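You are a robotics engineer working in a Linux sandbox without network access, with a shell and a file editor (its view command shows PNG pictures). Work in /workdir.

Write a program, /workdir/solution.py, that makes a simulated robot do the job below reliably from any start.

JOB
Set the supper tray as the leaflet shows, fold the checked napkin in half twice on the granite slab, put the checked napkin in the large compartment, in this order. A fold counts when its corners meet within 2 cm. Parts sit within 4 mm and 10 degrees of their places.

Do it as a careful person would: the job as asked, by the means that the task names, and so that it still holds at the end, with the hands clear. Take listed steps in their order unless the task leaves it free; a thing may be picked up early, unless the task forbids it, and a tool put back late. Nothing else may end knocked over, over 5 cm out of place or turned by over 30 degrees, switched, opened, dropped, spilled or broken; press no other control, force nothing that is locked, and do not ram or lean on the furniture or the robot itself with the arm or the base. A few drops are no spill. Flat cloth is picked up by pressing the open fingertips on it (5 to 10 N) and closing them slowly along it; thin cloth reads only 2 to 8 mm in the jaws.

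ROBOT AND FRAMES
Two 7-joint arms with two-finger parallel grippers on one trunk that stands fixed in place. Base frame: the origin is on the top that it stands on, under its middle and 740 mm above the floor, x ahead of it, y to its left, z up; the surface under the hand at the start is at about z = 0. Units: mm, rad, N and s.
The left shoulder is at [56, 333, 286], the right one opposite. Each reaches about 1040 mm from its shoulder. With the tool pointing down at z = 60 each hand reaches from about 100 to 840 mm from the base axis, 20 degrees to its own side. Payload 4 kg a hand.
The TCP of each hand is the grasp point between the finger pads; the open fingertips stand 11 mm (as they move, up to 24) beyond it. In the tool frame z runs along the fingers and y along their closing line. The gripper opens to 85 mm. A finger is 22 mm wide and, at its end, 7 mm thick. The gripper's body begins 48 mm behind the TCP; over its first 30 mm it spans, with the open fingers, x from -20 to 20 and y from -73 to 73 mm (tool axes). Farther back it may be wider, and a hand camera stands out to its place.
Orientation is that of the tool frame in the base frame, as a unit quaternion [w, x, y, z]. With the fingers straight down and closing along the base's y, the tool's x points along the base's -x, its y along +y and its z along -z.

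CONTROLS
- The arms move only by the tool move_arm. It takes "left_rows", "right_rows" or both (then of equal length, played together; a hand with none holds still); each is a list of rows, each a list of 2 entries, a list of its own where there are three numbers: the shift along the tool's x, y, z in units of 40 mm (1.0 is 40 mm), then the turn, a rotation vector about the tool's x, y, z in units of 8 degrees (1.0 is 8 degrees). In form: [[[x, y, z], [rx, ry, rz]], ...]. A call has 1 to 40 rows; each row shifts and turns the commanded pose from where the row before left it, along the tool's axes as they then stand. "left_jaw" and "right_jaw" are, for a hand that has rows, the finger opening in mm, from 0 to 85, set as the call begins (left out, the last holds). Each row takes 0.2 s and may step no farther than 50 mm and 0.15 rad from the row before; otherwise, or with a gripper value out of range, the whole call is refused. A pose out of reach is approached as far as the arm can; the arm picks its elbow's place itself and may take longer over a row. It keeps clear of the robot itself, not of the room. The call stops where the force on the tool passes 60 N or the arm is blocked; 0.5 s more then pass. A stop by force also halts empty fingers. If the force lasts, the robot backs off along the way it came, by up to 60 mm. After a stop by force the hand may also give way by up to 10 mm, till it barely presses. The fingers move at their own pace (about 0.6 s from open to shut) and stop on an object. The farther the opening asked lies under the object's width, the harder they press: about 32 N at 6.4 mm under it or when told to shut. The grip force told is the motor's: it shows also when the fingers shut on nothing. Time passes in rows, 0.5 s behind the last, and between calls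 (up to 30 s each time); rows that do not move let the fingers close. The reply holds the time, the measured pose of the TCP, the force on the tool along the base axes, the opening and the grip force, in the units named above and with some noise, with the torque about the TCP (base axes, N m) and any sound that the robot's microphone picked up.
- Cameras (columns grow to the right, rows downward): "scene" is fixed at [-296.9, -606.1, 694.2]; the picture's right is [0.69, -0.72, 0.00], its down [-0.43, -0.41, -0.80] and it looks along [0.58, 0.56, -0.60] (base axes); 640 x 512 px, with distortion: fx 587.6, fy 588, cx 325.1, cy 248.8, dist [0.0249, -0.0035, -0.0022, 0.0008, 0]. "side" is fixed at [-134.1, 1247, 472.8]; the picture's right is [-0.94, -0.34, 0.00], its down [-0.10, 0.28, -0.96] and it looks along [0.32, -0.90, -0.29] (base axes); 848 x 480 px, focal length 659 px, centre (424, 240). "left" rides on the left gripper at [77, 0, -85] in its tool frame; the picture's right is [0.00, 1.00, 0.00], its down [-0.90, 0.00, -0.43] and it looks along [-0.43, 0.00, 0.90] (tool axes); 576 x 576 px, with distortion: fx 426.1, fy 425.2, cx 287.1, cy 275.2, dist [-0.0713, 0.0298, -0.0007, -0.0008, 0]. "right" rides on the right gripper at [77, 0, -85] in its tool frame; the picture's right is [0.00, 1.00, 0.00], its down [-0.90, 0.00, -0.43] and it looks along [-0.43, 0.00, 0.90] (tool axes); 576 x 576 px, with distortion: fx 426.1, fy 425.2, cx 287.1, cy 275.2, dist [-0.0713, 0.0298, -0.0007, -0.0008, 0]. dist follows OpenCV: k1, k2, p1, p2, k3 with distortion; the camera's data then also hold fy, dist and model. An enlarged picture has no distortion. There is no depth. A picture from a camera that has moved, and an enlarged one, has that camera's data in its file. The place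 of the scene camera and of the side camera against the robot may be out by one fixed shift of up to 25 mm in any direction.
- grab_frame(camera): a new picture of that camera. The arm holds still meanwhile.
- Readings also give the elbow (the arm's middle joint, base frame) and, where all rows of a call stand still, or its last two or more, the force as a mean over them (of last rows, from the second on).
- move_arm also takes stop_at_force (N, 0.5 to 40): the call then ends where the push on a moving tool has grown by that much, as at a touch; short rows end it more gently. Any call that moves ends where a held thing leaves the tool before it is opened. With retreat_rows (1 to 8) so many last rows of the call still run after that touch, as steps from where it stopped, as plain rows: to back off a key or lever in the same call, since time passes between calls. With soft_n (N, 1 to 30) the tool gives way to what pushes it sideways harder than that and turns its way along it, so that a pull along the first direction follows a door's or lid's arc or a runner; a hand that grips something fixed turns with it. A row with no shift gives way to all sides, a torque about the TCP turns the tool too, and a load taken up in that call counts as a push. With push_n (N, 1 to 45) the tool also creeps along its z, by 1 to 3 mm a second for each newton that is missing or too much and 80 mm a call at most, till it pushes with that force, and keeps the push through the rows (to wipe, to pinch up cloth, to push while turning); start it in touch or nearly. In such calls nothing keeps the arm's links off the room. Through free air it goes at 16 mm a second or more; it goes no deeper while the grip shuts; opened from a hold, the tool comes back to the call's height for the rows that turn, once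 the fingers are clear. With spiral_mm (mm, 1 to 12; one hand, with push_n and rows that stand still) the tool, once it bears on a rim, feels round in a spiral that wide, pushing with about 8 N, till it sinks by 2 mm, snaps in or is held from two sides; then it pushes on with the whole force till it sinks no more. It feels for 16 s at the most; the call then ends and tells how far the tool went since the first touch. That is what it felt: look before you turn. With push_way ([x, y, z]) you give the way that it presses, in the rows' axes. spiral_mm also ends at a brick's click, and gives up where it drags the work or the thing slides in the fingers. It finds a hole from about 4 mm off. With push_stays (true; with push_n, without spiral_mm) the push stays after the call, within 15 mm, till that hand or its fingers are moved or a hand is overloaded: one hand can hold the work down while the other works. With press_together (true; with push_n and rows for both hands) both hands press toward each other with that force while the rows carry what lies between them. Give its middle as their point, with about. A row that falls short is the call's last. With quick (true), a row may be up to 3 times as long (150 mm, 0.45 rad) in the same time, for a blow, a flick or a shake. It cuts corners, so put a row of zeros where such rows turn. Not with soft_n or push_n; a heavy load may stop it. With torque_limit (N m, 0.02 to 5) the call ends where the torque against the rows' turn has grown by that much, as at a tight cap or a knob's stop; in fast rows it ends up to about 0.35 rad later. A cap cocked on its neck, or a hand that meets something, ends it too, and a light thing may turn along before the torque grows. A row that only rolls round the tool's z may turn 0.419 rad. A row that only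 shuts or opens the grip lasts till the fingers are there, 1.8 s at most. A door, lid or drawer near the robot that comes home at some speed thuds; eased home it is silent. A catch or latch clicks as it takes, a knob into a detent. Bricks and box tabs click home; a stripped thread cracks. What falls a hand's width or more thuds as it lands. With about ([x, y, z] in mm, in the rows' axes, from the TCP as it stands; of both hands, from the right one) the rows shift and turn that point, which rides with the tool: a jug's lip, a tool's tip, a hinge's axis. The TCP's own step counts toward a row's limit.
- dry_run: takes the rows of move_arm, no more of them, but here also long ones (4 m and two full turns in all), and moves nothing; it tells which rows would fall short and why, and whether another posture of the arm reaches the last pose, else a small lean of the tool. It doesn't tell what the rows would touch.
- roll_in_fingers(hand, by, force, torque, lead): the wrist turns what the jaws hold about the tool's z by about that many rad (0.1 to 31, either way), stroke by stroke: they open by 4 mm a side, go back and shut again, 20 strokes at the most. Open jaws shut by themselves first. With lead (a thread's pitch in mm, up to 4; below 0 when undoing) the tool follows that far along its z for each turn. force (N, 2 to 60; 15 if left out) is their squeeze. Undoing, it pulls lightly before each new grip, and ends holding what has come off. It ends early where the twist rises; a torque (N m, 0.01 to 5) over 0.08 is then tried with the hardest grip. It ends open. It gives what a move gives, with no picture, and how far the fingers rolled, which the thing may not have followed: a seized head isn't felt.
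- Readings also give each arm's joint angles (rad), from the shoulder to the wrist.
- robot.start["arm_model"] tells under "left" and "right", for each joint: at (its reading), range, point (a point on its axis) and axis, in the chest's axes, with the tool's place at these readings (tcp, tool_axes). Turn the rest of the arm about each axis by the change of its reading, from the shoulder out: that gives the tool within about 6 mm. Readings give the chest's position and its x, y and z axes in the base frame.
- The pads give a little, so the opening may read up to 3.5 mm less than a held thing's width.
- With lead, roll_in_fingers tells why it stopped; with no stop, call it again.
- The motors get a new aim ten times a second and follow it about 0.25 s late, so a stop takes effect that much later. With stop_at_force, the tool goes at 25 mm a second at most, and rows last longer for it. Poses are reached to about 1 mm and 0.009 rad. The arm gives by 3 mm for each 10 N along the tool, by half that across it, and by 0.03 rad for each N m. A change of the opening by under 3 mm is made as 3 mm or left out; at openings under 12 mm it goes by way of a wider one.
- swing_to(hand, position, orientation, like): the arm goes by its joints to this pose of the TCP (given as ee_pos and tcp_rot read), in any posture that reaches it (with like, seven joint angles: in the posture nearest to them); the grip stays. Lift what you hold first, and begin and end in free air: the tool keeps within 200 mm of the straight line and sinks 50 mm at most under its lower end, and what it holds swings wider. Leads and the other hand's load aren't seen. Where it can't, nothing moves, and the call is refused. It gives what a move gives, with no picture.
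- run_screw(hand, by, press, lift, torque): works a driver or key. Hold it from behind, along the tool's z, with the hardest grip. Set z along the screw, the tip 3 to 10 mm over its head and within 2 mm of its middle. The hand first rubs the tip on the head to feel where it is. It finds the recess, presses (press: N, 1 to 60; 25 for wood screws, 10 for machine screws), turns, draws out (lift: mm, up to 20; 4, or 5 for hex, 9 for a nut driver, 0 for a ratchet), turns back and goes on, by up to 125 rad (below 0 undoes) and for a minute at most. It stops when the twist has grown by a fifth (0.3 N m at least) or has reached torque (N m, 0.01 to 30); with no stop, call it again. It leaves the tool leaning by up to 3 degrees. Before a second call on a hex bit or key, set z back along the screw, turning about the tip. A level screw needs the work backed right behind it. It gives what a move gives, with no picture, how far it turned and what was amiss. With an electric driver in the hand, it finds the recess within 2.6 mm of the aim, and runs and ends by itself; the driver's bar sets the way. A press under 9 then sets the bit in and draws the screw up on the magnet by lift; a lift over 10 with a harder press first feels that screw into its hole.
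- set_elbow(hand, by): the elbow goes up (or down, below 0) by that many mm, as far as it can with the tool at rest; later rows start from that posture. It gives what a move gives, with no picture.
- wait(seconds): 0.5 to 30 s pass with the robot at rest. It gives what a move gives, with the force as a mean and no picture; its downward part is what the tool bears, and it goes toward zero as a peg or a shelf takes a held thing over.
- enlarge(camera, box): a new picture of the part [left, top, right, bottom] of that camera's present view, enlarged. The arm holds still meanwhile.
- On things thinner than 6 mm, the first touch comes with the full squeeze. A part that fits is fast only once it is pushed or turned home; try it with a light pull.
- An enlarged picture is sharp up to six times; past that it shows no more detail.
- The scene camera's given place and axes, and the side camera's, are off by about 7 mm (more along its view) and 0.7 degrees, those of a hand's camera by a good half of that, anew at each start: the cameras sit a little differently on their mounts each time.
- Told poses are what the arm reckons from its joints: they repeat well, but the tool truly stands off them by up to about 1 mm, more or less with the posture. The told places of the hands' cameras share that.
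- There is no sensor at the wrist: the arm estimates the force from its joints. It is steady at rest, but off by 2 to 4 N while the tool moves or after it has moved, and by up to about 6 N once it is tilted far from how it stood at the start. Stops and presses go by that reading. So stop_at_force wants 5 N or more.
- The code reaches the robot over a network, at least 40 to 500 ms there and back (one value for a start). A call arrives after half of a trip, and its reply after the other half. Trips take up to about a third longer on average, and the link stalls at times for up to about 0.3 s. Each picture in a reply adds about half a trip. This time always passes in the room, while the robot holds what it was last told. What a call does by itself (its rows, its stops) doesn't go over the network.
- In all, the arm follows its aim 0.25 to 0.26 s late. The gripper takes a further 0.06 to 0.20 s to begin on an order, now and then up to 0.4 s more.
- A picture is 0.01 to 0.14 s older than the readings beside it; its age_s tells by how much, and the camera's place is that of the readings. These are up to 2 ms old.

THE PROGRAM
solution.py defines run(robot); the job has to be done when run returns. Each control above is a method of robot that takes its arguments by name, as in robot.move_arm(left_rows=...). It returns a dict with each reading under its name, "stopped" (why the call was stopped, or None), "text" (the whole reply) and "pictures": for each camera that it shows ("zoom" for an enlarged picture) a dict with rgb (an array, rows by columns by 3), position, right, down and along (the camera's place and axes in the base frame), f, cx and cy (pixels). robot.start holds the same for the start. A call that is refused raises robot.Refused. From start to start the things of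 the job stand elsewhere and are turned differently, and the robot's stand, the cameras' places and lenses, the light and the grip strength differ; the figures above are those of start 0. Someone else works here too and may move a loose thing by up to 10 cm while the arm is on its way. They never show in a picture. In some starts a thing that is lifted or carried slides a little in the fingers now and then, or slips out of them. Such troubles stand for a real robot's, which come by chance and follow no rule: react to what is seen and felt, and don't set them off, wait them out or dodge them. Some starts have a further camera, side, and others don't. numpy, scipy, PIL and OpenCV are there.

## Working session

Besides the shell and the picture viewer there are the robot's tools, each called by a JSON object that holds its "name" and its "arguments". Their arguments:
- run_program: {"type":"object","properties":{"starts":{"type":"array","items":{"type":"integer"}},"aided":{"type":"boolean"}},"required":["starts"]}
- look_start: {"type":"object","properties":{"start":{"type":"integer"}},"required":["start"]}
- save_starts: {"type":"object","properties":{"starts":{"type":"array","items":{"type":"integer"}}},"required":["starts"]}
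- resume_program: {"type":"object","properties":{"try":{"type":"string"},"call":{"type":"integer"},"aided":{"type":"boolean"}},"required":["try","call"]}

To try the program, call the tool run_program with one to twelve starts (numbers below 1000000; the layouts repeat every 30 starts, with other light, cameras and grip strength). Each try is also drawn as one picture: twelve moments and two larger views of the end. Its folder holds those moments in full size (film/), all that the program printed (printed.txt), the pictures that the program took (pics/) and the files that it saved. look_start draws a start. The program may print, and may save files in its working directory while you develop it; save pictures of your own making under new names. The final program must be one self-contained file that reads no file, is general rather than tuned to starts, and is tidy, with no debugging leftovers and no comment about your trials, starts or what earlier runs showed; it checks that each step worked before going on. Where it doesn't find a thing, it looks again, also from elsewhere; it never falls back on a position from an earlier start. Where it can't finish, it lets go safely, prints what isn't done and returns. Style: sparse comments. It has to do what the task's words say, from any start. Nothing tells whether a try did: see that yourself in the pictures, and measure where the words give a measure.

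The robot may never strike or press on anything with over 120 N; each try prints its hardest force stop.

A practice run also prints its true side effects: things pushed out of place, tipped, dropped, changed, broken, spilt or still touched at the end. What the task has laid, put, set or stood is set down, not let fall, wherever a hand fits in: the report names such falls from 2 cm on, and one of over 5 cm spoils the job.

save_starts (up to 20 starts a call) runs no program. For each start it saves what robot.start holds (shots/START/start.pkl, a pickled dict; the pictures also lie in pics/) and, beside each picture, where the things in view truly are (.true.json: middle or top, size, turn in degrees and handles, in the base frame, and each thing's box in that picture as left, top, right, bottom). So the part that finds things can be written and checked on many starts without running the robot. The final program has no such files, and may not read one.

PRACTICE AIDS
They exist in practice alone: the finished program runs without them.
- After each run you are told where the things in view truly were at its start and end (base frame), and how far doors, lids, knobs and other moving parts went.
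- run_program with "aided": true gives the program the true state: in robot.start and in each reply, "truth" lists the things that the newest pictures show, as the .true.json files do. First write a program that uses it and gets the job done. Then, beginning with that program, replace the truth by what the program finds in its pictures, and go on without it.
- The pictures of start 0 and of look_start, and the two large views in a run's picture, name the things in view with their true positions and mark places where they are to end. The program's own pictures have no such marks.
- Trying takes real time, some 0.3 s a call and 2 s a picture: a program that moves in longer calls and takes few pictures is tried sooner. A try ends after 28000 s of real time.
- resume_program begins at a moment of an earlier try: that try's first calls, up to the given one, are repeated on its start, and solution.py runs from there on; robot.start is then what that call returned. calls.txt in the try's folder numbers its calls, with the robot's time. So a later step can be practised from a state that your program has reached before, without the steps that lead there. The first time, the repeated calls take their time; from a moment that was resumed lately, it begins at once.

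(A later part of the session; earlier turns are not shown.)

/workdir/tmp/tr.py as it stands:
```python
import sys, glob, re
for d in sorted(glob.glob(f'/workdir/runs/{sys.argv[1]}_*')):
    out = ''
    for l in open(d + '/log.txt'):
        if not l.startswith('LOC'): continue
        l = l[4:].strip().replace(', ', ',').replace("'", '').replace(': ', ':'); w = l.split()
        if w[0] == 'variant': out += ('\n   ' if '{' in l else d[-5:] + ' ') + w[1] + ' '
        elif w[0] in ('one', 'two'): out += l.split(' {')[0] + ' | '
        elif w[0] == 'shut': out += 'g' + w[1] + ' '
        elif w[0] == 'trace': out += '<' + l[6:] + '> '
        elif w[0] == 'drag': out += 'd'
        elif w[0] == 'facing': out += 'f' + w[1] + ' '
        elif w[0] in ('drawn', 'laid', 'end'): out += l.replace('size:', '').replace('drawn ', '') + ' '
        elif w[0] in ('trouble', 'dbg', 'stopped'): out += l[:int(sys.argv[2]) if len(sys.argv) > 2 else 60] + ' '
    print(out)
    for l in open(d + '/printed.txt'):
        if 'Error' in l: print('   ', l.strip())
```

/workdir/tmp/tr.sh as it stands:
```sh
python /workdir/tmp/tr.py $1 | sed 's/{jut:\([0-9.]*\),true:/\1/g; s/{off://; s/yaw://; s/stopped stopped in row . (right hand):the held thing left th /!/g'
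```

{"name": "run_program", "arguments": {"starts": [18003,18031,18064,18096,18125,18159,18206,18224,18262,18286,18312,18358], "aided": true}}

```text
start 18003: the program ran to its end; ended at 236 s after 91 calls; force stops 0; side effects: none; picture: runs/071_start18003/film.png
truly, at the start (base frame, mm): soup cup middle [98.0, -72.0, 34.0], turned -141.0 degrees; soup cup cover middle [260.0, -11.0, 17.0], turned -125.0 degrees; salt pot middle [429.0, 120.0, 27.0], turned 133.0 degrees; pepper pot middle [475.0, 150.0, 27.0], turned -144.0 degrees; relish dish middle [401.0, -43.0, 16.0], turned -117.0 degrees; beech soup spoon middle [228.0, 78.0, 7.0], turned -80.0 degrees; checked napkin middle [371.0, -594.0, 8.0], its own corners [[209.0, -422.0, 9.0], [202.0, -746.0, 9.0], [525.0, -759.0, 9.0], [532.0, -436.0, 9.0]], 100% lying open; granite slab top [371.0, -593.0, 8.0], turned -91.0 degrees; large compartment top [301.0, -192.0, 6.0], turned -91.0 degrees; leaflet middle [646.0, -178.0, 133.0], turned -91.0 degrees; supper tray middle [357.0, -223.0, 9.0], turned -91.0 degrees; empanada middle [422.0, 271.0, 23.0], turned -88.0 degrees
truly, at the end (base frame, mm): soup cup middle [98.0, -72.0, 34.0], turned -141.0 degrees; soup cup cover middle [260.0, -11.0, 17.0], turned -125.0 degrees; salt pot middle [429.0, 120.0, 27.0], turned 133.0 degrees; pepper pot middle [475.0, 150.0, 27.0], turned -144.0 degrees; relish dish middle [401.0, -43.0, 16.0], turned -117.0 degrees; beech soup spoon middle [228.0, 78.0, 7.0], turned -80.0 degrees; checked napkin middle [304.0, -198.0, 9.0], its own corners [[219.0, -281.0, 7.0], [223.0, -274.0, 8.0], [231.0, -271.0, 9.0], [241.0, -274.0, 7.0]], 27% lying open; granite slab top [371.0, -593.0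, 8.0], turned -91.0 degrees; large compartment top [301.0, -192.0, 6.0], turned -91.0 degrees; supper tray middle [357.0, -223.0, 9.0], turned -91.0 degrees; leaflet middle [646.0, -178.0, 133.0], turned -91.0 degrees
truly, parts that move: white pizza box back wall turns from 90 (shut) to 0 (open) degrees: -0 at the start, -0 to -0 on the way, -0 at the end; white pizza box lid turns from 90 (shut) to 0 (open) degrees: 0 at the start, 0 to 0 on the way, 0 at the end; white pizza box left side turns from 90 (shut) to 0 (open) degrees: 0 at the start, 0 to 0 on the way, 0 at the end; white pizza box lid flap turns from 90 (shut) to 0 (open) degrees: 0 at the start, 0 to 0 on the way, 0 at the end; white pizza box right back ear turns from 90 (shut) to 0 (open) degrees: 0 at the start, 0 to 0 on the way, 0 at the end; white pizza box right lid wing turns from 90 (shut) to 0 (open) degrees: 0 at the start, 0 to 0 on the way, 0 at the end

start 18031: the program ran to its end; ended at 227 s after 81 calls; force stops 0; side effects: none; picture: runs/071_start18031/film.png
truly, at the start (base frame, mm): soup cup middle [119.0, -215.0, 34.0], turned -61.0 degrees; soup cup cover middle [304.0, -238.0, 17.0], turned -103.0 degrees; salt pot middle [503.0, -54.0, 27.0], turned 155.0 degrees; pepper pot middle [505.0, -152.0, 27.0], turned -71.0 degrees; relish dish middle [434.0, -202.0, 16.0], turned -82.0 degrees; beech soup spoon middle [233.0, -122.0, 7.0], turned -121.0 degrees; checked napkin middle [371.0, -806.0, 8.0], its own corners [[209.0, -634.0, 9.0], [202.0, -958.0, 9.0], [525.0, -972.0, 9.0], [532.0, -648.0, 9.0]], 100% lying open; granite slab top [371.0, -806.0, 8.0], turned -91.0 degrees; large compartment top [301.0, -404.0, 6.0], turned -91.0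 degrees; empanada middle [422.0, 59.0, 23.0], turned -88.0 degrees; empanada middle [340.0, 60.0, 23.0], turned -97.0 degrees; walnut board middle [340.0, 60.0, 6.0], turned -91.0 degrees; supper tray middle [357.0, -435.0, 9.0], turned -91.0 degrees; empanada middle [258.0, 61.0, 23.0], turned -86.0 degrees; leaflet middle [646.0, -390.0, 133.0], turned -91.0 degrees; white pizza box right front ear middle [468.0, 249.0, 2.0], turned to -0.0 degrees (shut 90.0, open 0.0)
truly, at the end (base frame, mm): soup cup middle [119.0, -215.0, 34.0], turned -61.0 degrees; soup cup cover middle [304.0, -238.0, 17.0], turned -103.0 degrees; salt pot middle [503.0, -54.0, 27.0], turned 155.0 degrees; pepper pot middle [505.0, -152.0, 27.0], turned -71.0 degrees; relish dish middle [434.0, -202.0, 16.0], turned -82.0 degrees; beech soup spoon middle [233.0, -122.0, 7.0], turned -121.0 degrees; checked napkin middle [304.0, -409.0, 10.0], its own corners [[218.0, -489.0, 7.0], [229.0, -482.0, 9.0], [229.0, -481.0, 10.0], [225.0, -478.0, 7.0]], 28% lying open; granite slab top [371.0, -806.0, 8.0], turned -91.0 degrees; large compartment top [301.0, -404.0, 6.0], turned -91.0 degrees; supper tray middle [357.0, -435.0, 9.0], turned -91.0 degrees; leaflet middle [646.0, -390.0, 133.0], turned -91.0 degrees
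truly, parts that move: white pizza box right front ear turns from 90 (shut) to 0 (open) degrees: -0 at the start, -0 to -0 on the way, -0 at the end; white pizza box lid turns from 90 (shut) to 0 (open) degrees: 0 at the start, 0 to 0 on the way, 0 at the end; white pizza box right lid wing turns from 90 (shut) to 0 (open) degrees: 0 at the start, 0 to 0 on the way, 0 at the end; white pizza box back wall turns from 90 (shut) to 0 (open) degrees: -0 at the start, -0 to -0 on the way, -0 at the end

start 18064: the program ran to its end; ended at 221 s after 89 calls; force stops 0; side effects: none; picture: runs/071_start18064/film.png
truly, at the start (base frame, mm): soup cup middle [143.0, 6.0, 34.0], turned -72.0 degrees; soup cup cover middle [373.0, -22.0, 17.0], turned -105.0 degrees; salt pot middle [442.0, 121.0, 27.0], turned -176.0 degrees; pepper pot middle [480.0, 65.0, 27.0], turned 71.0 degrees; relish dish middle [505.0, 169.0, 16.0], turned 58.0 degrees; beech soup spoon middle [283.0, 100.0, 7.0], turned -77.0 degrees; checked napkin middle [371.0, -594.0, 8.0], its own corners [[209.0, -422.0, 9.0], [202.0, -746.0, 9.0], [525.0, -759.0, 9.0], [532.0, -436.0, 9.0]], 100% lying open; granite slab top [371.0, -593.0, 8.0], turned -91.0 degrees; large compartment top [301.0, -192.0, 6.0], turned -91.0 degrees; leaflet middle [646.0, -178.0, 133.0], turned -91.0 degrees; supper tray middle [357.0, -223.0, 9.0], turned -91.0 degrees; empanada middle [422.0, 271.0, 23.0], turned -88.0 degrees
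truly, at the end (base frame, mm): soup cup middle [143.0, 6.0, 34.0], turned -72.0 degrees; soup cup cover middle [373.0, -22.0, 17.0], turned -105.0 degrees; salt pot middle [442.0, 121.0, 27.0], turned -176.0 degrees; pepper pot middle [480.0, 65.0, 27.0], turned 71.0 degrees; relish dish middle [505.0, 169.0, 16.0], turned 58.0 degrees; beech soup spoon middle [283.0, 100.0, 7.0], turned -77.0 degrees; checked napkin middle [306.0, -194.0, 11.0], its own corners [[231.0, -278.0, 7.0], [237.0, -268.0, 8.0], [234.0, -271.0, 9.0], [231.0, -267.0, 7.0]], 27% lying open; granite slab top [371.0, -593.0, 8.0], turned -91.0 degrees; large compartment top [301.0, -192.0, 6.0], turned -91.0 degrees; supper tray middle [357.0, -223.0, 9.0], turned -91.0 degrees; leaflet middle [646.0, -178.0, 133.0], turned -91.0 degrees; white pizza box left back ear middle [241.0, 707.0, 2.0], turned to 0.0 degrees (shut 90.0, open 0.0)
truly, parts that move: white pizza box left back ear turns from 90 (shut) to 0 (open) degrees: 0 at the start, 0 to 0 on the way, 0 at the end; white pizza box left lid wing turns from 90 (shut) to 0 (open) degrees: 0 at the start, 0 to 0 on the way, 0 at the end; white pizza box back wall turns from 90 (shut) to 0 (open) degrees: -0 at the start, -0 to -0 on the way, -0 at the end; white pizza box lid turns from 90 (shut) to 0 (open) degrees: 0 at the start, 0 to 0 on the way, 0 at the end; white pizza box left side turns from 90 (shut) to 0 (open) degrees: 0 at the start, 0 to 0 on the way, 0 at the end; white pizza box lid flap turns from 90 (shut) to 0 (open) degrees: 0 at the start, 0 to 0 on the way, 0 at the end

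start 18096: the program ran to its end; ended at 217 s after 90 calls; force stops 0; side effects: none; picture: runs/071_start18096/film.png
truly, at the start (base frame, mm): soup cup middle [106.0, -219.0, 34.0], turned -32.0 degrees; soup cup cover middle [248.0, -190.0, 17.0], turned -114.0 degrees; salt pot middle [501.0, -48.0, 27.0], turned 130.0 degrees; pepper pot middle [455.0, -117.0, 27.0], turned -36.0 degrees; relish dish middle [396.0, -270.0, 16.0], turned -95.0 degrees; beech soup spoon middle [216.0, -116.0, 7.0], turned -87.0 degrees; checked napkin middle [371.0, -806.0, 8.0], its own corners [[209.0, -634.0, 9.0], [202.0, -958.0, 9.0], [525.0, -972.0, 9.0], [532.0, -648.0, 9.0]], 100% lying open; granite slab top [371.0, -806.0, 8.0], turned -91.0 degrees; large compartment top [301.0, -404.0, 6.0], turned -91.0 degrees; empanada middle [422.0, 59.0, 23.0], turned -88.0 degrees; empanada middle [340.0, 60.0, 23.0], turned -97.0 degrees; walnut board middle [340.0, 60.0, 6.0], turned -91.0 degrees; empanada middle [258.0, 61.0, 23.0], turned -86.0 degrees; supper tray middle [357.0, -435.0, 9.0], turned -91.0 degrees; white pizza box inner wall middle [352.0, 198.0, 2.0], turned to 0.0 degrees (shut 90.0, open 0.0); leaflet middle [646.0, -390.0, 133.0], turned -91.0 degrees
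truly, at the end (base frame, mm): soup cup middle [106.0, -219.0, 34.0], turned -32.0 degrees; soup cup cover middle [248.0, -190.0, 17.0], turned -114.0 degrees; salt pot middle [501.0, -48.0, 27.0], turned 130.0 degrees; pepper pot middle [455.0, -117.0, 27.0], turned -36.0 degrees; relish dish middle [396.0, -270.0, 16.0], turned -95.0 degrees; beech soup spoon middle [216.0, -116.0, 7.0], turned -87.0 degrees; checked napkin middle [304.0, -404.0, 11.0], its own corners [[224.0, -485.0, 8.0], [236.0, -481.0, 9.0], [234.0, -483.0, 9.0], [230.0, -477.0, 7.0]], 27% lying open; granite slab top [371.0, -806.0, 8.0], turned -91.0 degrees; large compartment top [301.0, -404.0, 6.0], turned -91.0 degrees; supper tray middle [357.0, -435.0, 9.0], turned -91.0 degrees; leaflet middle [646.0, -390.0, 133.0], turned -91.0 degrees
truly, parts that move: white pizza box inner wall turns from 90 (shut) to 0 (open) degrees: 0 at the start, 0 to 0 on the way, 0 at the end

start 18125: the program ran to its end; ended at 246 s after 89 calls; force stops 0; side effects: none; picture: runs/071_start18125/film.png
truly, at the start (base frame, mm): soup cup middle [110.0, -59.0, 34.0], turned 23.0 degrees; soup cup cover middle [252.0, 16.0, 17.0], turned -70.0 degrees; salt pot middle [445.0, 111.0, 27.0], turned 111.0 degrees; pepper pot middle [484.0, 57.0, 27.0], turned -123.0 degrees; relish dish middle [511.0, 169.0, 16.0], turned 139.0 degrees; beech soup spoon middle [249.0, 84.0, 7.0], turned -122.0 degrees; checked napkin middle [371.0, -594.0, 8.0], its own corners [[209.0, -422.0, 9.0], [202.0, -746.0, 9.0], [525.0, -759.0, 9.0], [532.0, -436.0, 9.0]], 100% lying open; granite slab top [371.0, -593.0, 8.0], turned -91.0 degrees; large compartment top [301.0, -192.0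, 6.0], turned -91.0 degrees; supper tray middle [357.0, -223.0, 9.0], turned -91.0 degrees; leaflet middle [646.0, -178.0, 133.0], turned -91.0 degrees; empanada middle [422.0, 271.0, 23.0], turned -88.0 degrees; empanada middle [340.0, 272.0, 23.0], turned -97.0 degrees; walnut board middle [340.0, 272.0, 6.0], turned -91.0 degrees; empanada middle [258.0, 273.0, 23.0], turned -86.0 degrees
truly, at the end (base frame, mm): soup cup middle [110.0, -59.0, 34.0], turned 23.0 degrees; soup cup cover middle [252.0, 16.0, 17.0], turned -70.0 degrees; salt pot middle [445.0, 111.0, 27.0], turned 111.0 degrees; pepper pot middle [484.0, 57.0, 27.0], turned -123.0 degrees; relish dish middle [511.0, 169.0, 16.0], turned 139.0 degrees; beech soup spoon middle [249.0, 84.0, 7.0], turned -122.0 degrees; checked napkin middle [300.0, -196.0, 11.0], its own corners [[217.0, -277.0, 7.0], [230.0, -274.0, 9.0], [228.0, -272.0, 9.0], [228.0, -271.0, 7.0]], 27% lying open; granite slab top [371.0, -593.0, 8.0], turned -91.0 degrees; large compartment top [301.0, -192.0, 6.0], turned -91.0 degrees; supper tray middle [357.0, -223.0, 9.0], turned -91.0 degrees; leaflet middle [646.0, -178.0, 133.0], turned -91.0 degrees
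truly, parts that move: white pizza box left back ear turns from 90 (shut) to 0 (open) degrees: 0 at the start, 0 to 0 on the way, 0 at the end

start 18159: the program ran to its end; ended at 209 s after 79 calls; force stops 0; side effects: none; picture: runs/071_start18159/film.png
truly, at the start (base frame, mm): soup cup middle [107.0, -208.0, 34.0], turned 19.0 degrees; soup cup cover middle [346.0, -248.0, 17.0], turned -91.0 degrees; salt pot middle [568.0, -109.0, 27.0], turned 78.0 degrees; pepper pot middle [482.0, -127.0, 27.0], turned -70.0 degrees; relish dish middle [422.0, -176.0, 16.0], turned -74.0 degrees; beech soup spoon middle [200.0, -110.0, 7.0], turned 21.0 degrees; checked napkin middle [371.0, -806.0, 8.0], its own corners [[209.0, -634.0, 9.0], [202.0, -958.0, 9.0], [525.0, -972.0, 9.0], [532.0, -648.0, 9.0]], 100% lying open; granite slab top [371.0, -806.0, 8.0], turned -91.0 degrees; large compartment top [301.0, -404.0, 6.0], turned -91.0 degrees; empanada middle [422.0, 59.0, 23.0], turned -88.0 degrees; empanada middle [340.0, 60.0, 23.0], turned -97.0 degrees; walnut board middle [340.0, 60.0, 6.0], turned -91.0 degrees; empanada middle [258.0, 61.0, 23.0], turned -86.0 degrees; supper tray middle [357.0, -435.0, 9.0], turned -91.0 degrees; white pizza box inner wall middle [352.0, 198.0, 2.0], turned to 0.0 degrees (shut 90.0, open 0.0); white pizza box wall top middle [352.0, 225.0, 2.0], turned to -0.0 degrees (shut 90.0, open 0.0)
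truly, at the end (base frame, mm): soup cup middle [107.0, -208.0, 34.0], turned 19.0 degrees; soup cup cover middle [346.0, -248.0, 17.0], turned -91.0 degrees; salt pot middle [568.0, -109.0, 27.0], turned 78.0 degrees; pepper pot middle [482.0, -127.0, 27.0], turned -70.0 degrees; relish dish middle [422.0, -176.0, 16.0], turned -74.0 degrees; beech soup spoon middle [200.0, -110.0, 7.0], turned 21.0 degrees; checked napkin middle [301.0, -407.0, 14.0], its own corners [[222.0, -490.0, 8.0], [235.0, -484.0, 9.0], [233.0, -483.0, 9.0], [234.0, -484.0, 7.0]], 24% lying open; granite slab top [371.0, -806.0, 8.0], turned -91.0 degrees; large compartment top [301.0, -404.0, 6.0], turned -91.0 degrees; supper tray middle [357.0, -435.0, 9.0], turned -91.0 degrees; leaflet middle [650.0, -391.0, 133.0], turned -91.0 degrees
truly, parts that move: white pizza box inner wall turns from 90 (shut) to 0 (open) degrees: 0 at the start, 0 to 0 on the way, 0 at the end; white pizza box wall top turns from 90 (shut) to 0 (open) degrees: -0 at the start, -0 to -0 on the way, -0 at the end; white pizza box left lid wing turns from 90 (shut) to 0 (open) degrees: 0 at the start, 0 to 0 on the way, 0 at the end; white pizza box lid flap turns from 90 (shut) to 0 (open) degrees: 0 at the start, 0 to 0 on the way, 0 at the end; white pizza box lid turns from 90 (shut) to 0 (open) degrees: 0 at the start, 0 to 0 on the way, 0 at the end; white pizza box right lid wing turns from 90 (shut) to 0 (open) degrees: 0 at the start, 0 to 0 on the way, 0 at the end; white pizza box left back ear turns from 90 (shut) to 0 (open) degrees: 0 at the start, 0 to 0 on the way, 0 at the end

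start 18206: the program ran to its end; ended at 254 s after 103 calls; force stops 0; side effects: none; picture: runs/071_start18206/film.png
truly, at the start (base frame, mm): soup cup middle [155.0, -86.0, 34.0], turned -70.0 degrees; soup cup cover middle [416.0, -2.0, 17.0], turned -118.0 degrees; salt pot middle [424.0, 116.0, 27.0], turned -150.0 degrees; pepper pot middle [484.0, 66.0, 27.0], turned -64.0 degrees; relish dish middle [564.0, 147.0, 16.0], turned -78.0 degrees; beech soup spoon middle [161.0, 123.0, 7.0], turned 74.0 degrees; checked napkin middle [371.0, -594.0, 8.0], its own corners [[209.0, -422.0, 9.0], [202.0, -746.0, 9.0], [525.0, -759.0, 9.0], [532.0, -436.0, 9.0]], 100% lying open; granite slab top [371.0, -593.0, 8.0], turned -91.0 degrees; large compartment top [301.0, -192.0, 6.0], turned -91.0 degrees; leaflet middle [646.0, -178.0, 133.0], turned -91.0 degrees; supper tray middle [357.0, -223.0, 9.0], turned -91.0 degrees; empanada middle [422.0, 271.0, 23.0], turned -88.0 degrees
truly, at the end (base frame, mm): soup cup middle [155.0, -86.0, 34.0], turned -70.0 degrees; soup cup cover middle [416.0, -2.0, 17.0], turned -118.0 degrees; salt pot middle [424.0, 116.0, 27.0], turned -150.0 degrees; pepper pot middle [484.0, 66.0, 27.0], turned -64.0 degrees; relish dish middle [564.0, 147.0, 16.0], turned -78.0 degrees; beech soup spoon middle [161.0, 123.0, 7.0], turned 74.0 degrees; checked napkin middle [305.0, -197.0, 10.0], its own corners [[225.0, -282.0, 7.0], [228.0, -257.0, 8.0], [230.0, -266.0, 24.0], [249.0, -274.0, 7.0]], 27% lying open; granite slab top [371.0, -593.0, 8.0], turned -91.0 degrees; large compartment top [301.0, -192.0, 6.0], turned -91.0 degrees; supper tray middle [357.0, -223.0, 9.0], turned -91.0 degrees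; leaflet middle [646.0, -178.0, 133.0], turned -91.0 degrees; white pizza box left back ear middle [241.0, 707.0, 2.0], turned to 0.0 degrees (shut 90.0, open 0.0)
truly, parts that move: white pizza box left lid wing turns from 90 (shut) to 0 (open) degrees: 0 at the start, 0 to 0 on the way, 0 at the end; white pizza box back wall turns from 90 (shut) to 0 (open) degrees: -0 at the start, -0 to -0 on the way, -0 at the end; white pizza box lid turns from 90 (shut) to 0 (open) degrees: 0 at the start, 0 to 0 on the way, 0 at the end; white pizza box lid flap turns from 90 (shut) to 0 (open) degrees: 0 at the start, 0 to 0 on the way, 0 at the end; white pizza box right back ear turns from 90 (shut) to 0 (open) degrees: 0 at the start, 0 to 0 on the way, 0 at the end; white pizza box right lid wing turns from 90 (shut) to 0 (open) degrees: 0 at the start, 0 to 0 on the way, 0 at the end; white pizza box left back ear turns from 90 (shut) to 0 (open) degrees: 0 at the start, 0 to 0 on the way, 0 at the end

start 18224: the program ran to its end; ended at 197 s after 79 calls; force stops 0; side effects: none; picture: runs/071_start18224/film.png
truly, at the start (base frame, mm): soup cup middle [97.0, -179.0, 34.0], turned -37.0 degrees; soup cup cover middle [307.0, -244.0, 17.0], turned -122.0 degrees; salt pot middle [528.0, -63.0, 27.0], turned 163.0 degrees; pepper pot middle [450.0, -117.0, 27.0], turned -31.0 degrees; relish dish middle [458.0, -218.0, 16.0], turned -88.0 degrees; beech soup spoon middle [292.0, -150.0, 7.0], turned -113.0 degrees; checked napkin middle [371.0, -806.0, 8.0], its own corners [[209.0, -634.0, 9.0], [202.0, -958.0, 9.0], [525.0, -972.0, 9.0], [532.0, -648.0, 9.0]], 100% lying open; granite slab top [371.0, -806.0, 8.0], turned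 -91.0 degrees; large compartment top [301.0, -404.0, 6.0], turned -91.0 degrees; empanada middle [422.0, 59.0, 23.0], turned -88.0 degrees; empanada middle [340.0, 60.0, 23.0], turned -97.0 degrees; walnut board middle [340.0, 60.0, 6.0], turned -91.0 degrees; leaflet middle [646.0, -390.0, 133.0], turned -91.0 degrees; supper tray middle [357.0, -435.0, 9.0], turned -91.0 degrees; empanada middle [258.0, 61.0, 23.0], turned -86.0 degrees; white pizza box inner wall middle [352.0, 198.0, 2.0], turned to 0.0 degrees (shut 90.0, open 0.0)
truly, at the end (base frame, mm): soup cup middle [97.0, -179.0, 34.0], turned -37.0 degrees; soup cup cover middle [307.0, -244.0, 17.0], turned -122.0 degrees; salt pot middle [528.0, -63.0, 27.0], turned 163.0 degrees; pepper pot middle [450.0, -117.0, 27.0], turned -31.0 degrees; relish dish middle [458.0, -218.0, 16.0], turned -88.0 degrees; beech soup spoon middle [292.0, -150.0, 7.0], turned -113.0 degrees; checked napkin middle [302.0, -411.0, 11.0], its own corners [[218.0, -492.0, 8.0], [233.0, -487.0, 9.0], [229.0, -485.0, 9.0], [226.0, -484.0, 7.0]], 28% lying open; granite slab top [371.0, -806.0, 8.0], turned -91.0 degrees; large compartment top [301.0, -404.0, 6.0], turned -91.0 degrees; supper tray middle [357.0, -435.0, 9.0], turned -91.0 degrees; leaflet middle [646.0, -390.0, 133.0], turned -91.0 degrees
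truly, parts that move: white pizza box inner wall turns from 90 (shut) to 0 (open) degrees: 0 at the start, 0 to 0 on the way, 0 at the end

start 18262: the program ran to its end; ended at 209 s after 82 calls; force stops 0; side effects: none; picture: runs/071_start18262/film.png
truly, at the start (base frame, mm): soup cup middle [120.0, -70.0, 34.0], turned -105.0 degrees; soup cup cover middle [257.0, 24.0, 17.0], turned -81.0 degrees; salt pot middle [445.0, 122.0, 27.0], turned -149.0 degrees; pepper pot middle [578.0, 142.0, 27.0], turned -150.0 degrees; relish dish middle [476.0, 1.0, 16.0], turned -73.0 degrees; beech soup spoon middle [237.0, 124.0, 7.0], turned -114.0 degrees; checked napkin middle [371.0, -594.0, 8.0], its own corners [[209.0, -422.0, 9.0], [202.0, -746.0, 9.0], [525.0, -759.0, 9.0], [532.0, -436.0, 9.0]], 100% lying open; granite slab top [371.0, -593.0, 8.0], turned -91.0 degrees; large compartment top [301.0, -192.0, 6.0], turned -91.0 degrees; leaflet middle [646.0, -178.0, 133.0], turned -91.0 degrees; supper tray middle [357.0, -223.0, 9.0], turned -91.0 degrees; empanada middle [422.0, 271.0, 23.0], turned -88.0 degrees
truly, at the end (base frame, mm): soup cup middle [120.0, -70.0, 34.0], turned -105.0 degrees; soup cup cover middle [257.0, 24.0, 17.0], turned -81.0 degrees; salt pot middle [445.0, 122.0, 27.0], turned -149.0 degrees; pepper pot middle [578.0, 142.0, 27.0], turned -150.0 degrees; relish dish middle [476.0, 1.0, 16.0], turned -73.0 degrees; beech soup spoon middle [237.0, 124.0, 7.0], turned -114.0 degrees; checked napkin middle [302.0, -195.0, 11.0], its own corners [[221.0, -277.0, 7.0], [232.0, -274.0, 9.0], [232.0, -273.0, 10.0], [229.0, -269.0, 7.0]], 27% lying open; granite slab top [371.0, -593.0, 8.0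], turned -91.0 degrees; large compartment top [301.0, -192.0, 6.0], turned -91.0 degrees; supper tray middle [357.0, -223.0, 9.0], turned -91.0 degrees; leaflet middle [646.0, -178.0, 133.0], turned -91.0 degrees
truly, parts that move: white pizza box back wall turns from 90 (shut) to 0 (open) degrees: -0 at the start, -0 to -0 on the way, -0 at the end; white pizza box lid turns from 90 (shut) to 0 (open) degrees: 0 at the start, 0 to 0 on the way, 0 at the end; white pizza box right back ear turns from 90 (shut) to 0 (open) degrees: 0 at the start, 0 to 0 on the way, 0 at the end; white pizza box right lid wing turns from 90 (shut) to 0 (open) degrees: 0 at the start, 0 to 0 on the way, 0 at the end; white pizza box right side turns from 90 (shut) to 0 (open) degrees: 0 at the start, 0 to 0 on the way, 0 at the end

start 18286: the program ran to its end; ended at 215 s after 88 calls; force stops 0; side effects: none; picture: runs/071_start18286/film.png
truly, at the start (base frame, mm): soup cup middle [97.0, -202.0, 34.0], turned 72.0 degrees; soup cup cover middle [323.0, -232.0, 17.0], turned -104.0 degrees; salt pot middle [460.0, -61.0, 27.0], turned 78.0 degrees; pepper pot middle [474.0, -133.0, 27.0], turned -166.0 degrees; relish dish middle [448.0, -217.0, 16.0], turned -80.0 degrees; beech soup spoon middle [227.0, -91.0, 7.0], turned -148.0 degrees; checked napkin middle [371.0, -806.0, 8.0], its own corners [[209.0, -634.0, 9.0], [202.0, -958.0, 9.0], [525.0, -972.0, 9.0], [532.0, -648.0, 9.0]], 100% lying open; granite slab top [371.0, -806.0, 8.0], turned -91.0 degrees; large compartment top [301.0, -404.0, 6.0], turned -91.0 degrees; empanada middle [422.0, 59.0, 23.0], turned -88.0 degrees; empanada middle [340.0, 60.0, 23.0], turned -97.0 degrees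; walnut board middle [340.0, 60.0, 6.0], turned -91.0 degrees; supper tray middle [357.0, -435.0, 9.0], turned -91.0 degrees; empanada middle [258.0, 61.0, 23.0], turned -86.0 degrees; leaflet middle [646.0, -390.0, 133.0], turned -91.0 degrees; white pizza box inner wall middle [352.0, 198.0, 2.0], turned to 0.0 degrees (shut 90.0, open 0.0)
truly, at the end (base frame, mm): soup cup middle [97.0, -202.0, 34.0], turned 72.0 degrees; soup cup cover middle [323.0, -232.0, 17.0], turned -104.0 degrees; salt pot middle [460.0, -61.0, 27.0], turned 78.0 degrees; pepper pot middle [474.0, -133.0, 27.0], turned -166.0 degrees; relish dish middle [448.0, -217.0, 16.0], turned -80.0 degrees; beech soup spoon middle [227.0, -91.0, 7.0], turned -148.0 degrees; checked napkin middle [305.0, -410.0, 10.0], its own corners [[222.0, -490.0, 7.0], [229.0, -484.0, 8.0], [229.0, -482.0, 9.0], [228.0, -478.0, 7.0]], 28% lying open; granite slab top [371.0, -806.0, 8.0], turned -91.0 degrees; large compartment top [301.0, -404.0, 6.0], turned -91.0 degrees; supper tray middle [357.0, -435.0, 9.0], turned -91.0 degrees; leaflet middle [646.0, -390.0, 133.0], turned -91.0 degrees
truly, parts that move: white pizza box inner wall turns from 90 (shut) to 0 (open) degrees: 0 at the start, 0 to 0 on the way, 0 at the end

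start 18312: the program ran to its end; ended at 242 s after 95 calls; force stops 0; side effects: none; picture: runs/071_start18312/film.png
truly, at the start (base frame, mm): soup cup middle [121.0, -45.0, 34.0], turned -26.0 degrees; soup cup cover middle [259.0, -2.0, 17.0], turned -118.0 degrees; salt pot middle [594.0, 133.0, 27.0], turned -79.0 degrees; pepper pot middle [515.0, 101.0, 27.0], turned 33.0 degrees; relish dish middle [453.0, -16.0, 16.0], turned -111.0 degrees; beech soup spoon middle [292.0, 63.0, 7.0], turned -116.0 degrees; checked napkin middle [371.0, -594.0, 8.0], its own corners [[209.0, -422.0, 9.0], [202.0, -746.0, 9.0], [525.0, -759.0, 9.0], [532.0, -436.0, 9.0]], 100% lying open; granite slab top [371.0, -593.0, 8.0], turned -91.0 degrees; large compartment top [301.0, -192.0, 6.0], turned -91.0 degrees; leaflet middle [646.0, -178.0, 133.0], turned -91.0 degrees; supper tray middle [357.0, -223.0, 9.0], turned -91.0 degrees; empanada middle [422.0, 271.0, 23.0], turned -88.0 degrees
truly, at the end (base frame, mm): soup cup middle [121.0, -45.0, 34.0], turned -26.0 degrees; soup cup cover middle [259.0, -2.0, 17.0], turned -118.0 degrees; salt pot middle [594.0, 133.0, 27.0], turned -79.0 degrees; pepper pot middle [515.0, 101.0, 27.0], turned 33.0 degrees; relish dish middle [453.0, -16.0, 16.0], turned -111.0 degrees; beech soup spoon middle [292.0, 63.0, 7.0], turned -116.0 degrees; checked napkin middle [300.0, -197.0, 11.0], its own corners [[220.0, -280.0, 8.0], [229.0, -275.0, 9.0], [229.0, -274.0, 10.0], [229.0, -272.0, 7.0]], 27% lying open; granite slab top [371.0, -593.0, 8.0], turned -91.0 degrees; large compartment top [301.0, -192.0, 6.0], turned -91.0 degrees; supper tray middle [357.0, -223.0, 9.0], turned -91.0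 degrees; leaflet middle [646.0, -178.0, 133.0], turned -91.0 degrees

start 18358: the program ran to its end; ended at 188 s after 79 calls; force stops 0; side effects: none; picture: runs/071_start18358/film.png
truly, at the start (base frame, mm): soup cup middle [113.0, -175.0, 34.0], turned 51.0 degrees; soup cup cover middle [316.0, -242.0, 17.0], turned -103.0 degrees; salt pot middle [465.0, -84.0, 27.0], turned 67.0 degrees; pepper pot middle [591.0, -55.0, 27.0], turned -56.0 degrees; relish dish middle [516.0, -141.0, 16.0], turned -36.0 degrees; beech soup spoon middle [335.0, -143.0, 7.0], turned -98.0 degrees; checked napkin middle [371.0, -806.0, 8.0], its own corners [[209.0, -634.0, 9.0], [202.0, -958.0, 9.0], [525.0, -972.0, 9.0], [532.0, -648.0, 9.0]], 100% lying open; granite slab top [371.0, -806.0, 8.0], turned -91.0 degrees; large compartment top [301.0, -404.0, 6.0], turned -91.0 degrees; empanada middle [422.0, 59.0, 23.0], turned -88.0 degrees; empanada middle [340.0, 60.0, 23.0], turned -97.0 degrees; walnut board middle [340.0, 60.0, 6.0], turned -91.0 degrees; empanada middle [258.0, 61.0, 23.0], turned -86.0 degrees; supper tray middle [357.0, -435.0, 9.0], turned -91.0 degrees; white pizza box inner wall middle [352.0, 198.0, 2.0], turned to 0.0 degrees (shut 90.0, open 0.0); white pizza box wall top middle [352.0, 225.0, 2.0], turned to -0.0 degrees (shut 90.0, open 0.0)
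truly, at the end (base frame, mm): soup cup middle [113.0, -175.0, 34.0], turned 51.0 degrees; soup cup cover middle [316.0, -242.0, 17.0], turned -103.0 degrees; salt pot middle [465.0, -84.0, 27.0], turned 67.0 degrees; pepper pot middle [591.0, -55.0, 27.0], turned -56.0 degrees; relish dish middle [516.0, -141.0, 16.0], turned -36.0 degrees; beech soup spoon middle [335.0, -143.0, 7.0], turned -98.0 degrees; checked napkin middle [306.0, -408.0, 10.0], its own corners [[222.0, -488.0, 7.0], [233.0, -482.0, 9.0], [233.0, -483.0, 9.0], [228.0, -478.0, 7.0]], 28% lying open; granite slab top [371.0, -806.0, 8.0], turned -91.0 degrees; large compartment top [301.0, -404.0, 6.0], turned -91.0 degrees; supper tray middle [357.0, -435.0, 9.0], turned -91.0 degrees; leaflet middle [646.0, -390.0, 133.0], turned -91.0 degrees
truly, parts that move: white pizza box inner wall turns from 90 (shut) to 0 (open) degrees: 0 at the start, 0 to 0 on the way, 0 at the end; white pizza box wall top turns from 90 (shut) to 0 (open) degrees: -0 at the start, -0 to -0 on the way, -0 at the end
```

```bash
cd /workdir && bash tmp/tr.sh 071; cat tmp/r1.txt tmp/r2.txt; cd tmp && python tagm.py 071 6 260 two,end
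```

```text
18003 3 g1.6 one [9,5] [16,2] t28 | g2.0 two [2,-8] [10,-14] [7,3] sp 17 t35 | f-91 g2.8 end [-8,-3] [-12,-10] [10,-3] sp 23 t32 [3,-7],ext:88,[159,160]} 
18031 1 g1.6 one [-2,6] [4,4] t25 | g2.0 two [0,1] [7,-14] [2,-8] sp 17 t40 | f-91 g2.8 end [0,-1] [-11,-8] [-4,3] sp 14 t39 [3,-6],ext:89,[162,162]} 
18064 4 g1.6 one [-4,7] [-3,6] t25 | g2.0 two [-2,3] [8,-7] [2,-8] sp 14 t39 | f-90 g2.8 end [3,3] [-3,-7] [-3,4] sp 12 t38 [3,-2],ext:93,FLAP:1,[175,161]} 
18096 6 g1.8 one [-3,7] [3,4] t24 | g2.1 two [0,3] [7,-12] [2,-8] sp 17 t39 | f-91 g2.8 end [2,2] [-10,-2] [-4,6] sp 13 t38 [3,-1],ext:89,FLAP:1,[155,159]} 
18125 5 g1.6 one [-4,3] [7,1] t27 | g2.4 two [0,0] [7,-14] [5,-6] sp 16 t53 | f-91 g3.2 end [2,-2] [-11,-5] [0,1] sp 13 t49 [0,-5],ext:87,[160,158]} 
18159 9 g1.6 one [-4,2] [9,-1] t27 | g2.0 two [2,2] [6,-15] [5,-5] sp 17 t49 | f-91 g2.9 end [2,-1] [-11,-7] [1,-1] sp 14 t54 [0,-4],ext:86,FLAP:1,[150,159]} 
18206 26 g1.9 one [3,15] [23,-5] t27 | g1.9 two [-14,0] [9,-12] [13,12] sp 30 t33 | f-90 g3.2 end [-2,9] [-5,-16] [19,-8] sp 27 t30 [4,-5],ext:89,[160,160]} 
18224 14 g1.5 one [-1,7] [4,4] t25 | g2.1 two [-2,1] [6,-16] [0,-12] sp 19 t54 | f-91 g2.7 end [4,-2] [-11,-7] [-3,1] sp 16 t51 [1,-7],ext:90,[159,163]} 
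18262 22 g1.6 one [-1,5] [5,4] t26 | g2.0 two [-1,-1] [6,-16] [2,-9] sp 17 t53 | f-90 g2.9 end [0,-1] [-11,-4] [-3,4] sp 12 t43 [0,-4],ext:86,[159,159]} 
18286 16 g1.5 one [-2,6] [5,3] t26 | !g2.0 two [0,1] [7,-11] [2,-4] sp 14 t38 | !!f-91 g3.2 end [0,-2] [-7,-8] [-1,4] sp 13 t38 [4,-7],ext:89,[161,159]} 
18312 12 g1.6 one [-1,4] [6,3] t27 | g2.1 two [0,-1] [7,-13] [3,-6] sp 15 t41 | f-91 g3.2 end [0,-1] [-9,-6] [0,2] sp 12 t38 [-1,-5],ext:88,FLAP:1,[160,160]} 
18358 28 g1.5 one [0,7] [3,5] t25 | g1.9 two [-1,-1] [8,-15] [2,-11] sp 17 t37 | f-91 g2.7 end [0,1] [-11,-5] [-5,5] sp 13 t34 [5,-5],ext:91,[159,164]} 
[ 356.9 -436.    -0.9] [('cup', array([  99.7, -200.9,    0. ])), ('cover', array([ 323.7, -231.2,    0. ])), ('dish', array([ 447.8, -216.8,    0. ])), ('salt', array([460.2, -60.8,   0. ])), ('pepper', array([ 474. , -133.2,    0. ])), ('spoon', array([227.9, -89.9,   0. ]))] [(array([ 549.6, -388.9,    0. ]), np.float64(-0.8619764900291733)), (array([546.8, 393. ,   0. ]), np.float64(-0.9017658762085379))]
right [  60.  -329.9  157.6] 66
left [ 60.  330.1 157.6] 152
[ 463.2 -349.6    6. ] right 0.9
[ 301.4 -404.2    6. ] right 0.8
[230. 250.   0.] right 1.3
[310. 250.   0.] left 1.2
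[320. 250.   0.] left 1.2
0 cup:l(1s) cover:l(0s) dish:l(0s) salt:l(1s) pepper:l(1s) spoon:l(0s)
1 cup:r(1s) cover:r(0s) dish:r(1s) salt:r(1s) pepper:r(1s) spoon:r(1s)
2 cup:l(1s) cover:l(0s) dish:l(0s) salt:l(1s) pepper:l(1s) spoon:l(0s)
3 cup:r(1s) cover:r(0s) dish:r(0s) salt:r(2s) pepper:r(1s) spoon:r(1s)
4 cup:r(1s) cover:r(0s) dish:r(1s) salt:r(1s) pepper:r(1s) spoon:r(1s)
5 cup:r(1s) cover:r(1s) dish:r(1s) salt:r(1s) pepper:r(1s) spoon:r(1s)
6 cup:r(1s) cover:r(1s) dish:r(1s) salt:r(1s) pepper:r(1s) spoon:r(1s)
7 cup:l(1s) cover:l(0s) dish:l(0s) salt:l(1s) pepper:l(1s) spoon:l(1s)
8 cup:l(1s) cover:l(0s) dish:l(0s) salt:l(1s) pepper:l(1s) spoon:l(0s)
9 cup:r(1s) cover:r(0s) dish:r(1s) salt:r(1s) pepper:r(1s) spoon:r(1s)
10 cup:l(1s) cover:l(0s) dish:l(0s) salt:l(1s) pepper:l(1s) spoon:l(1s)
11 cup:l(1s) cover:l(0s) dish:l(1s) salt:l(1s) pepper:l(1s) spoon:l(1s)
12 cup:r(1s) cover:r(1s) dish:r(1s) salt:r(1s) pepper:r(1s) spoon:r(1s)
13 cup:l(1s) cover:l(0s) dish:l(1s) salt:l(1s) pepper:l(1s) spoon:l(1s)
14 cup:r(1s) cover:r(0s) dish:r(1s) salt:r(1s) pepper:r(1s) spoon:r(1s)
15 cup:l(1s) cover:l(0s) dish:l(1s) salt:l(1s) pepper:l(1s) spoon:l(1s)
16 cup:r(1s) cover:r(0s) dish:r(1s) salt:r(1s) pepper:r(1s) spoon:r(1s)
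17 cup:l(1s) cover:l(0s) dish:l(1s) salt:l(1s) pepper:l(1s) spoon:l(0s)
18 cup:l(1s) cover:l(0s) dish:l(1s) salt:l(1s) pepper:l(1s) spoon:l(1s)
19 cup:l(1s) cover:l(0s) dish:l(1s) salt:l(1s) pepper:l(1s) spoon:l(1s)
20 cup:l(1s) cover:l(0s) dish:l(0s) salt:l(1s) pepper:l(1s) spoon:l(1s)
21 cup:r(1s) cover:l(0s) dish:l(0s) salt:l(1s) pepper:l(1s) spoon:l(1s)
22 cup:r(1s) cover:r(1s) dish:r(1s) salt:r(1s) pepper:r(1s) spoon:r(1s)
23 cup:r(1s) cover:r(1s) dish:r(1s) salt:r(1s) pepper:r(1s) spoon:r(1s)
24 cup:l(1s) cover:l(0s) dish:l(0s) salt:l(1s) pepper:l(1s) spoon:l(1s)
25 cup:l(1s) cover:l(0s) dish:l(0s) salt:l(1s) pepper:l(1s) spoon:l(0s)
26 cup:r(1s) cover:r(0s) dish:r(1s) salt:r(1s) pepper:r(1s) spoon:r(1s)
27 cup:r(1s) cover:r(0s) dish:r(1s) salt:r(1s) pepper:r(1s) spoon:r(1s)
28 cup:r(1s) cover:r(0s) dish:r(1s) salt:r(1s) pepper:r(1s) spoon:r(1s)
29 cup:r(1s) cover:r(0s) dish:r(1s) salt:r(1s) pepper:r(1s) spoon:r(1s)
```

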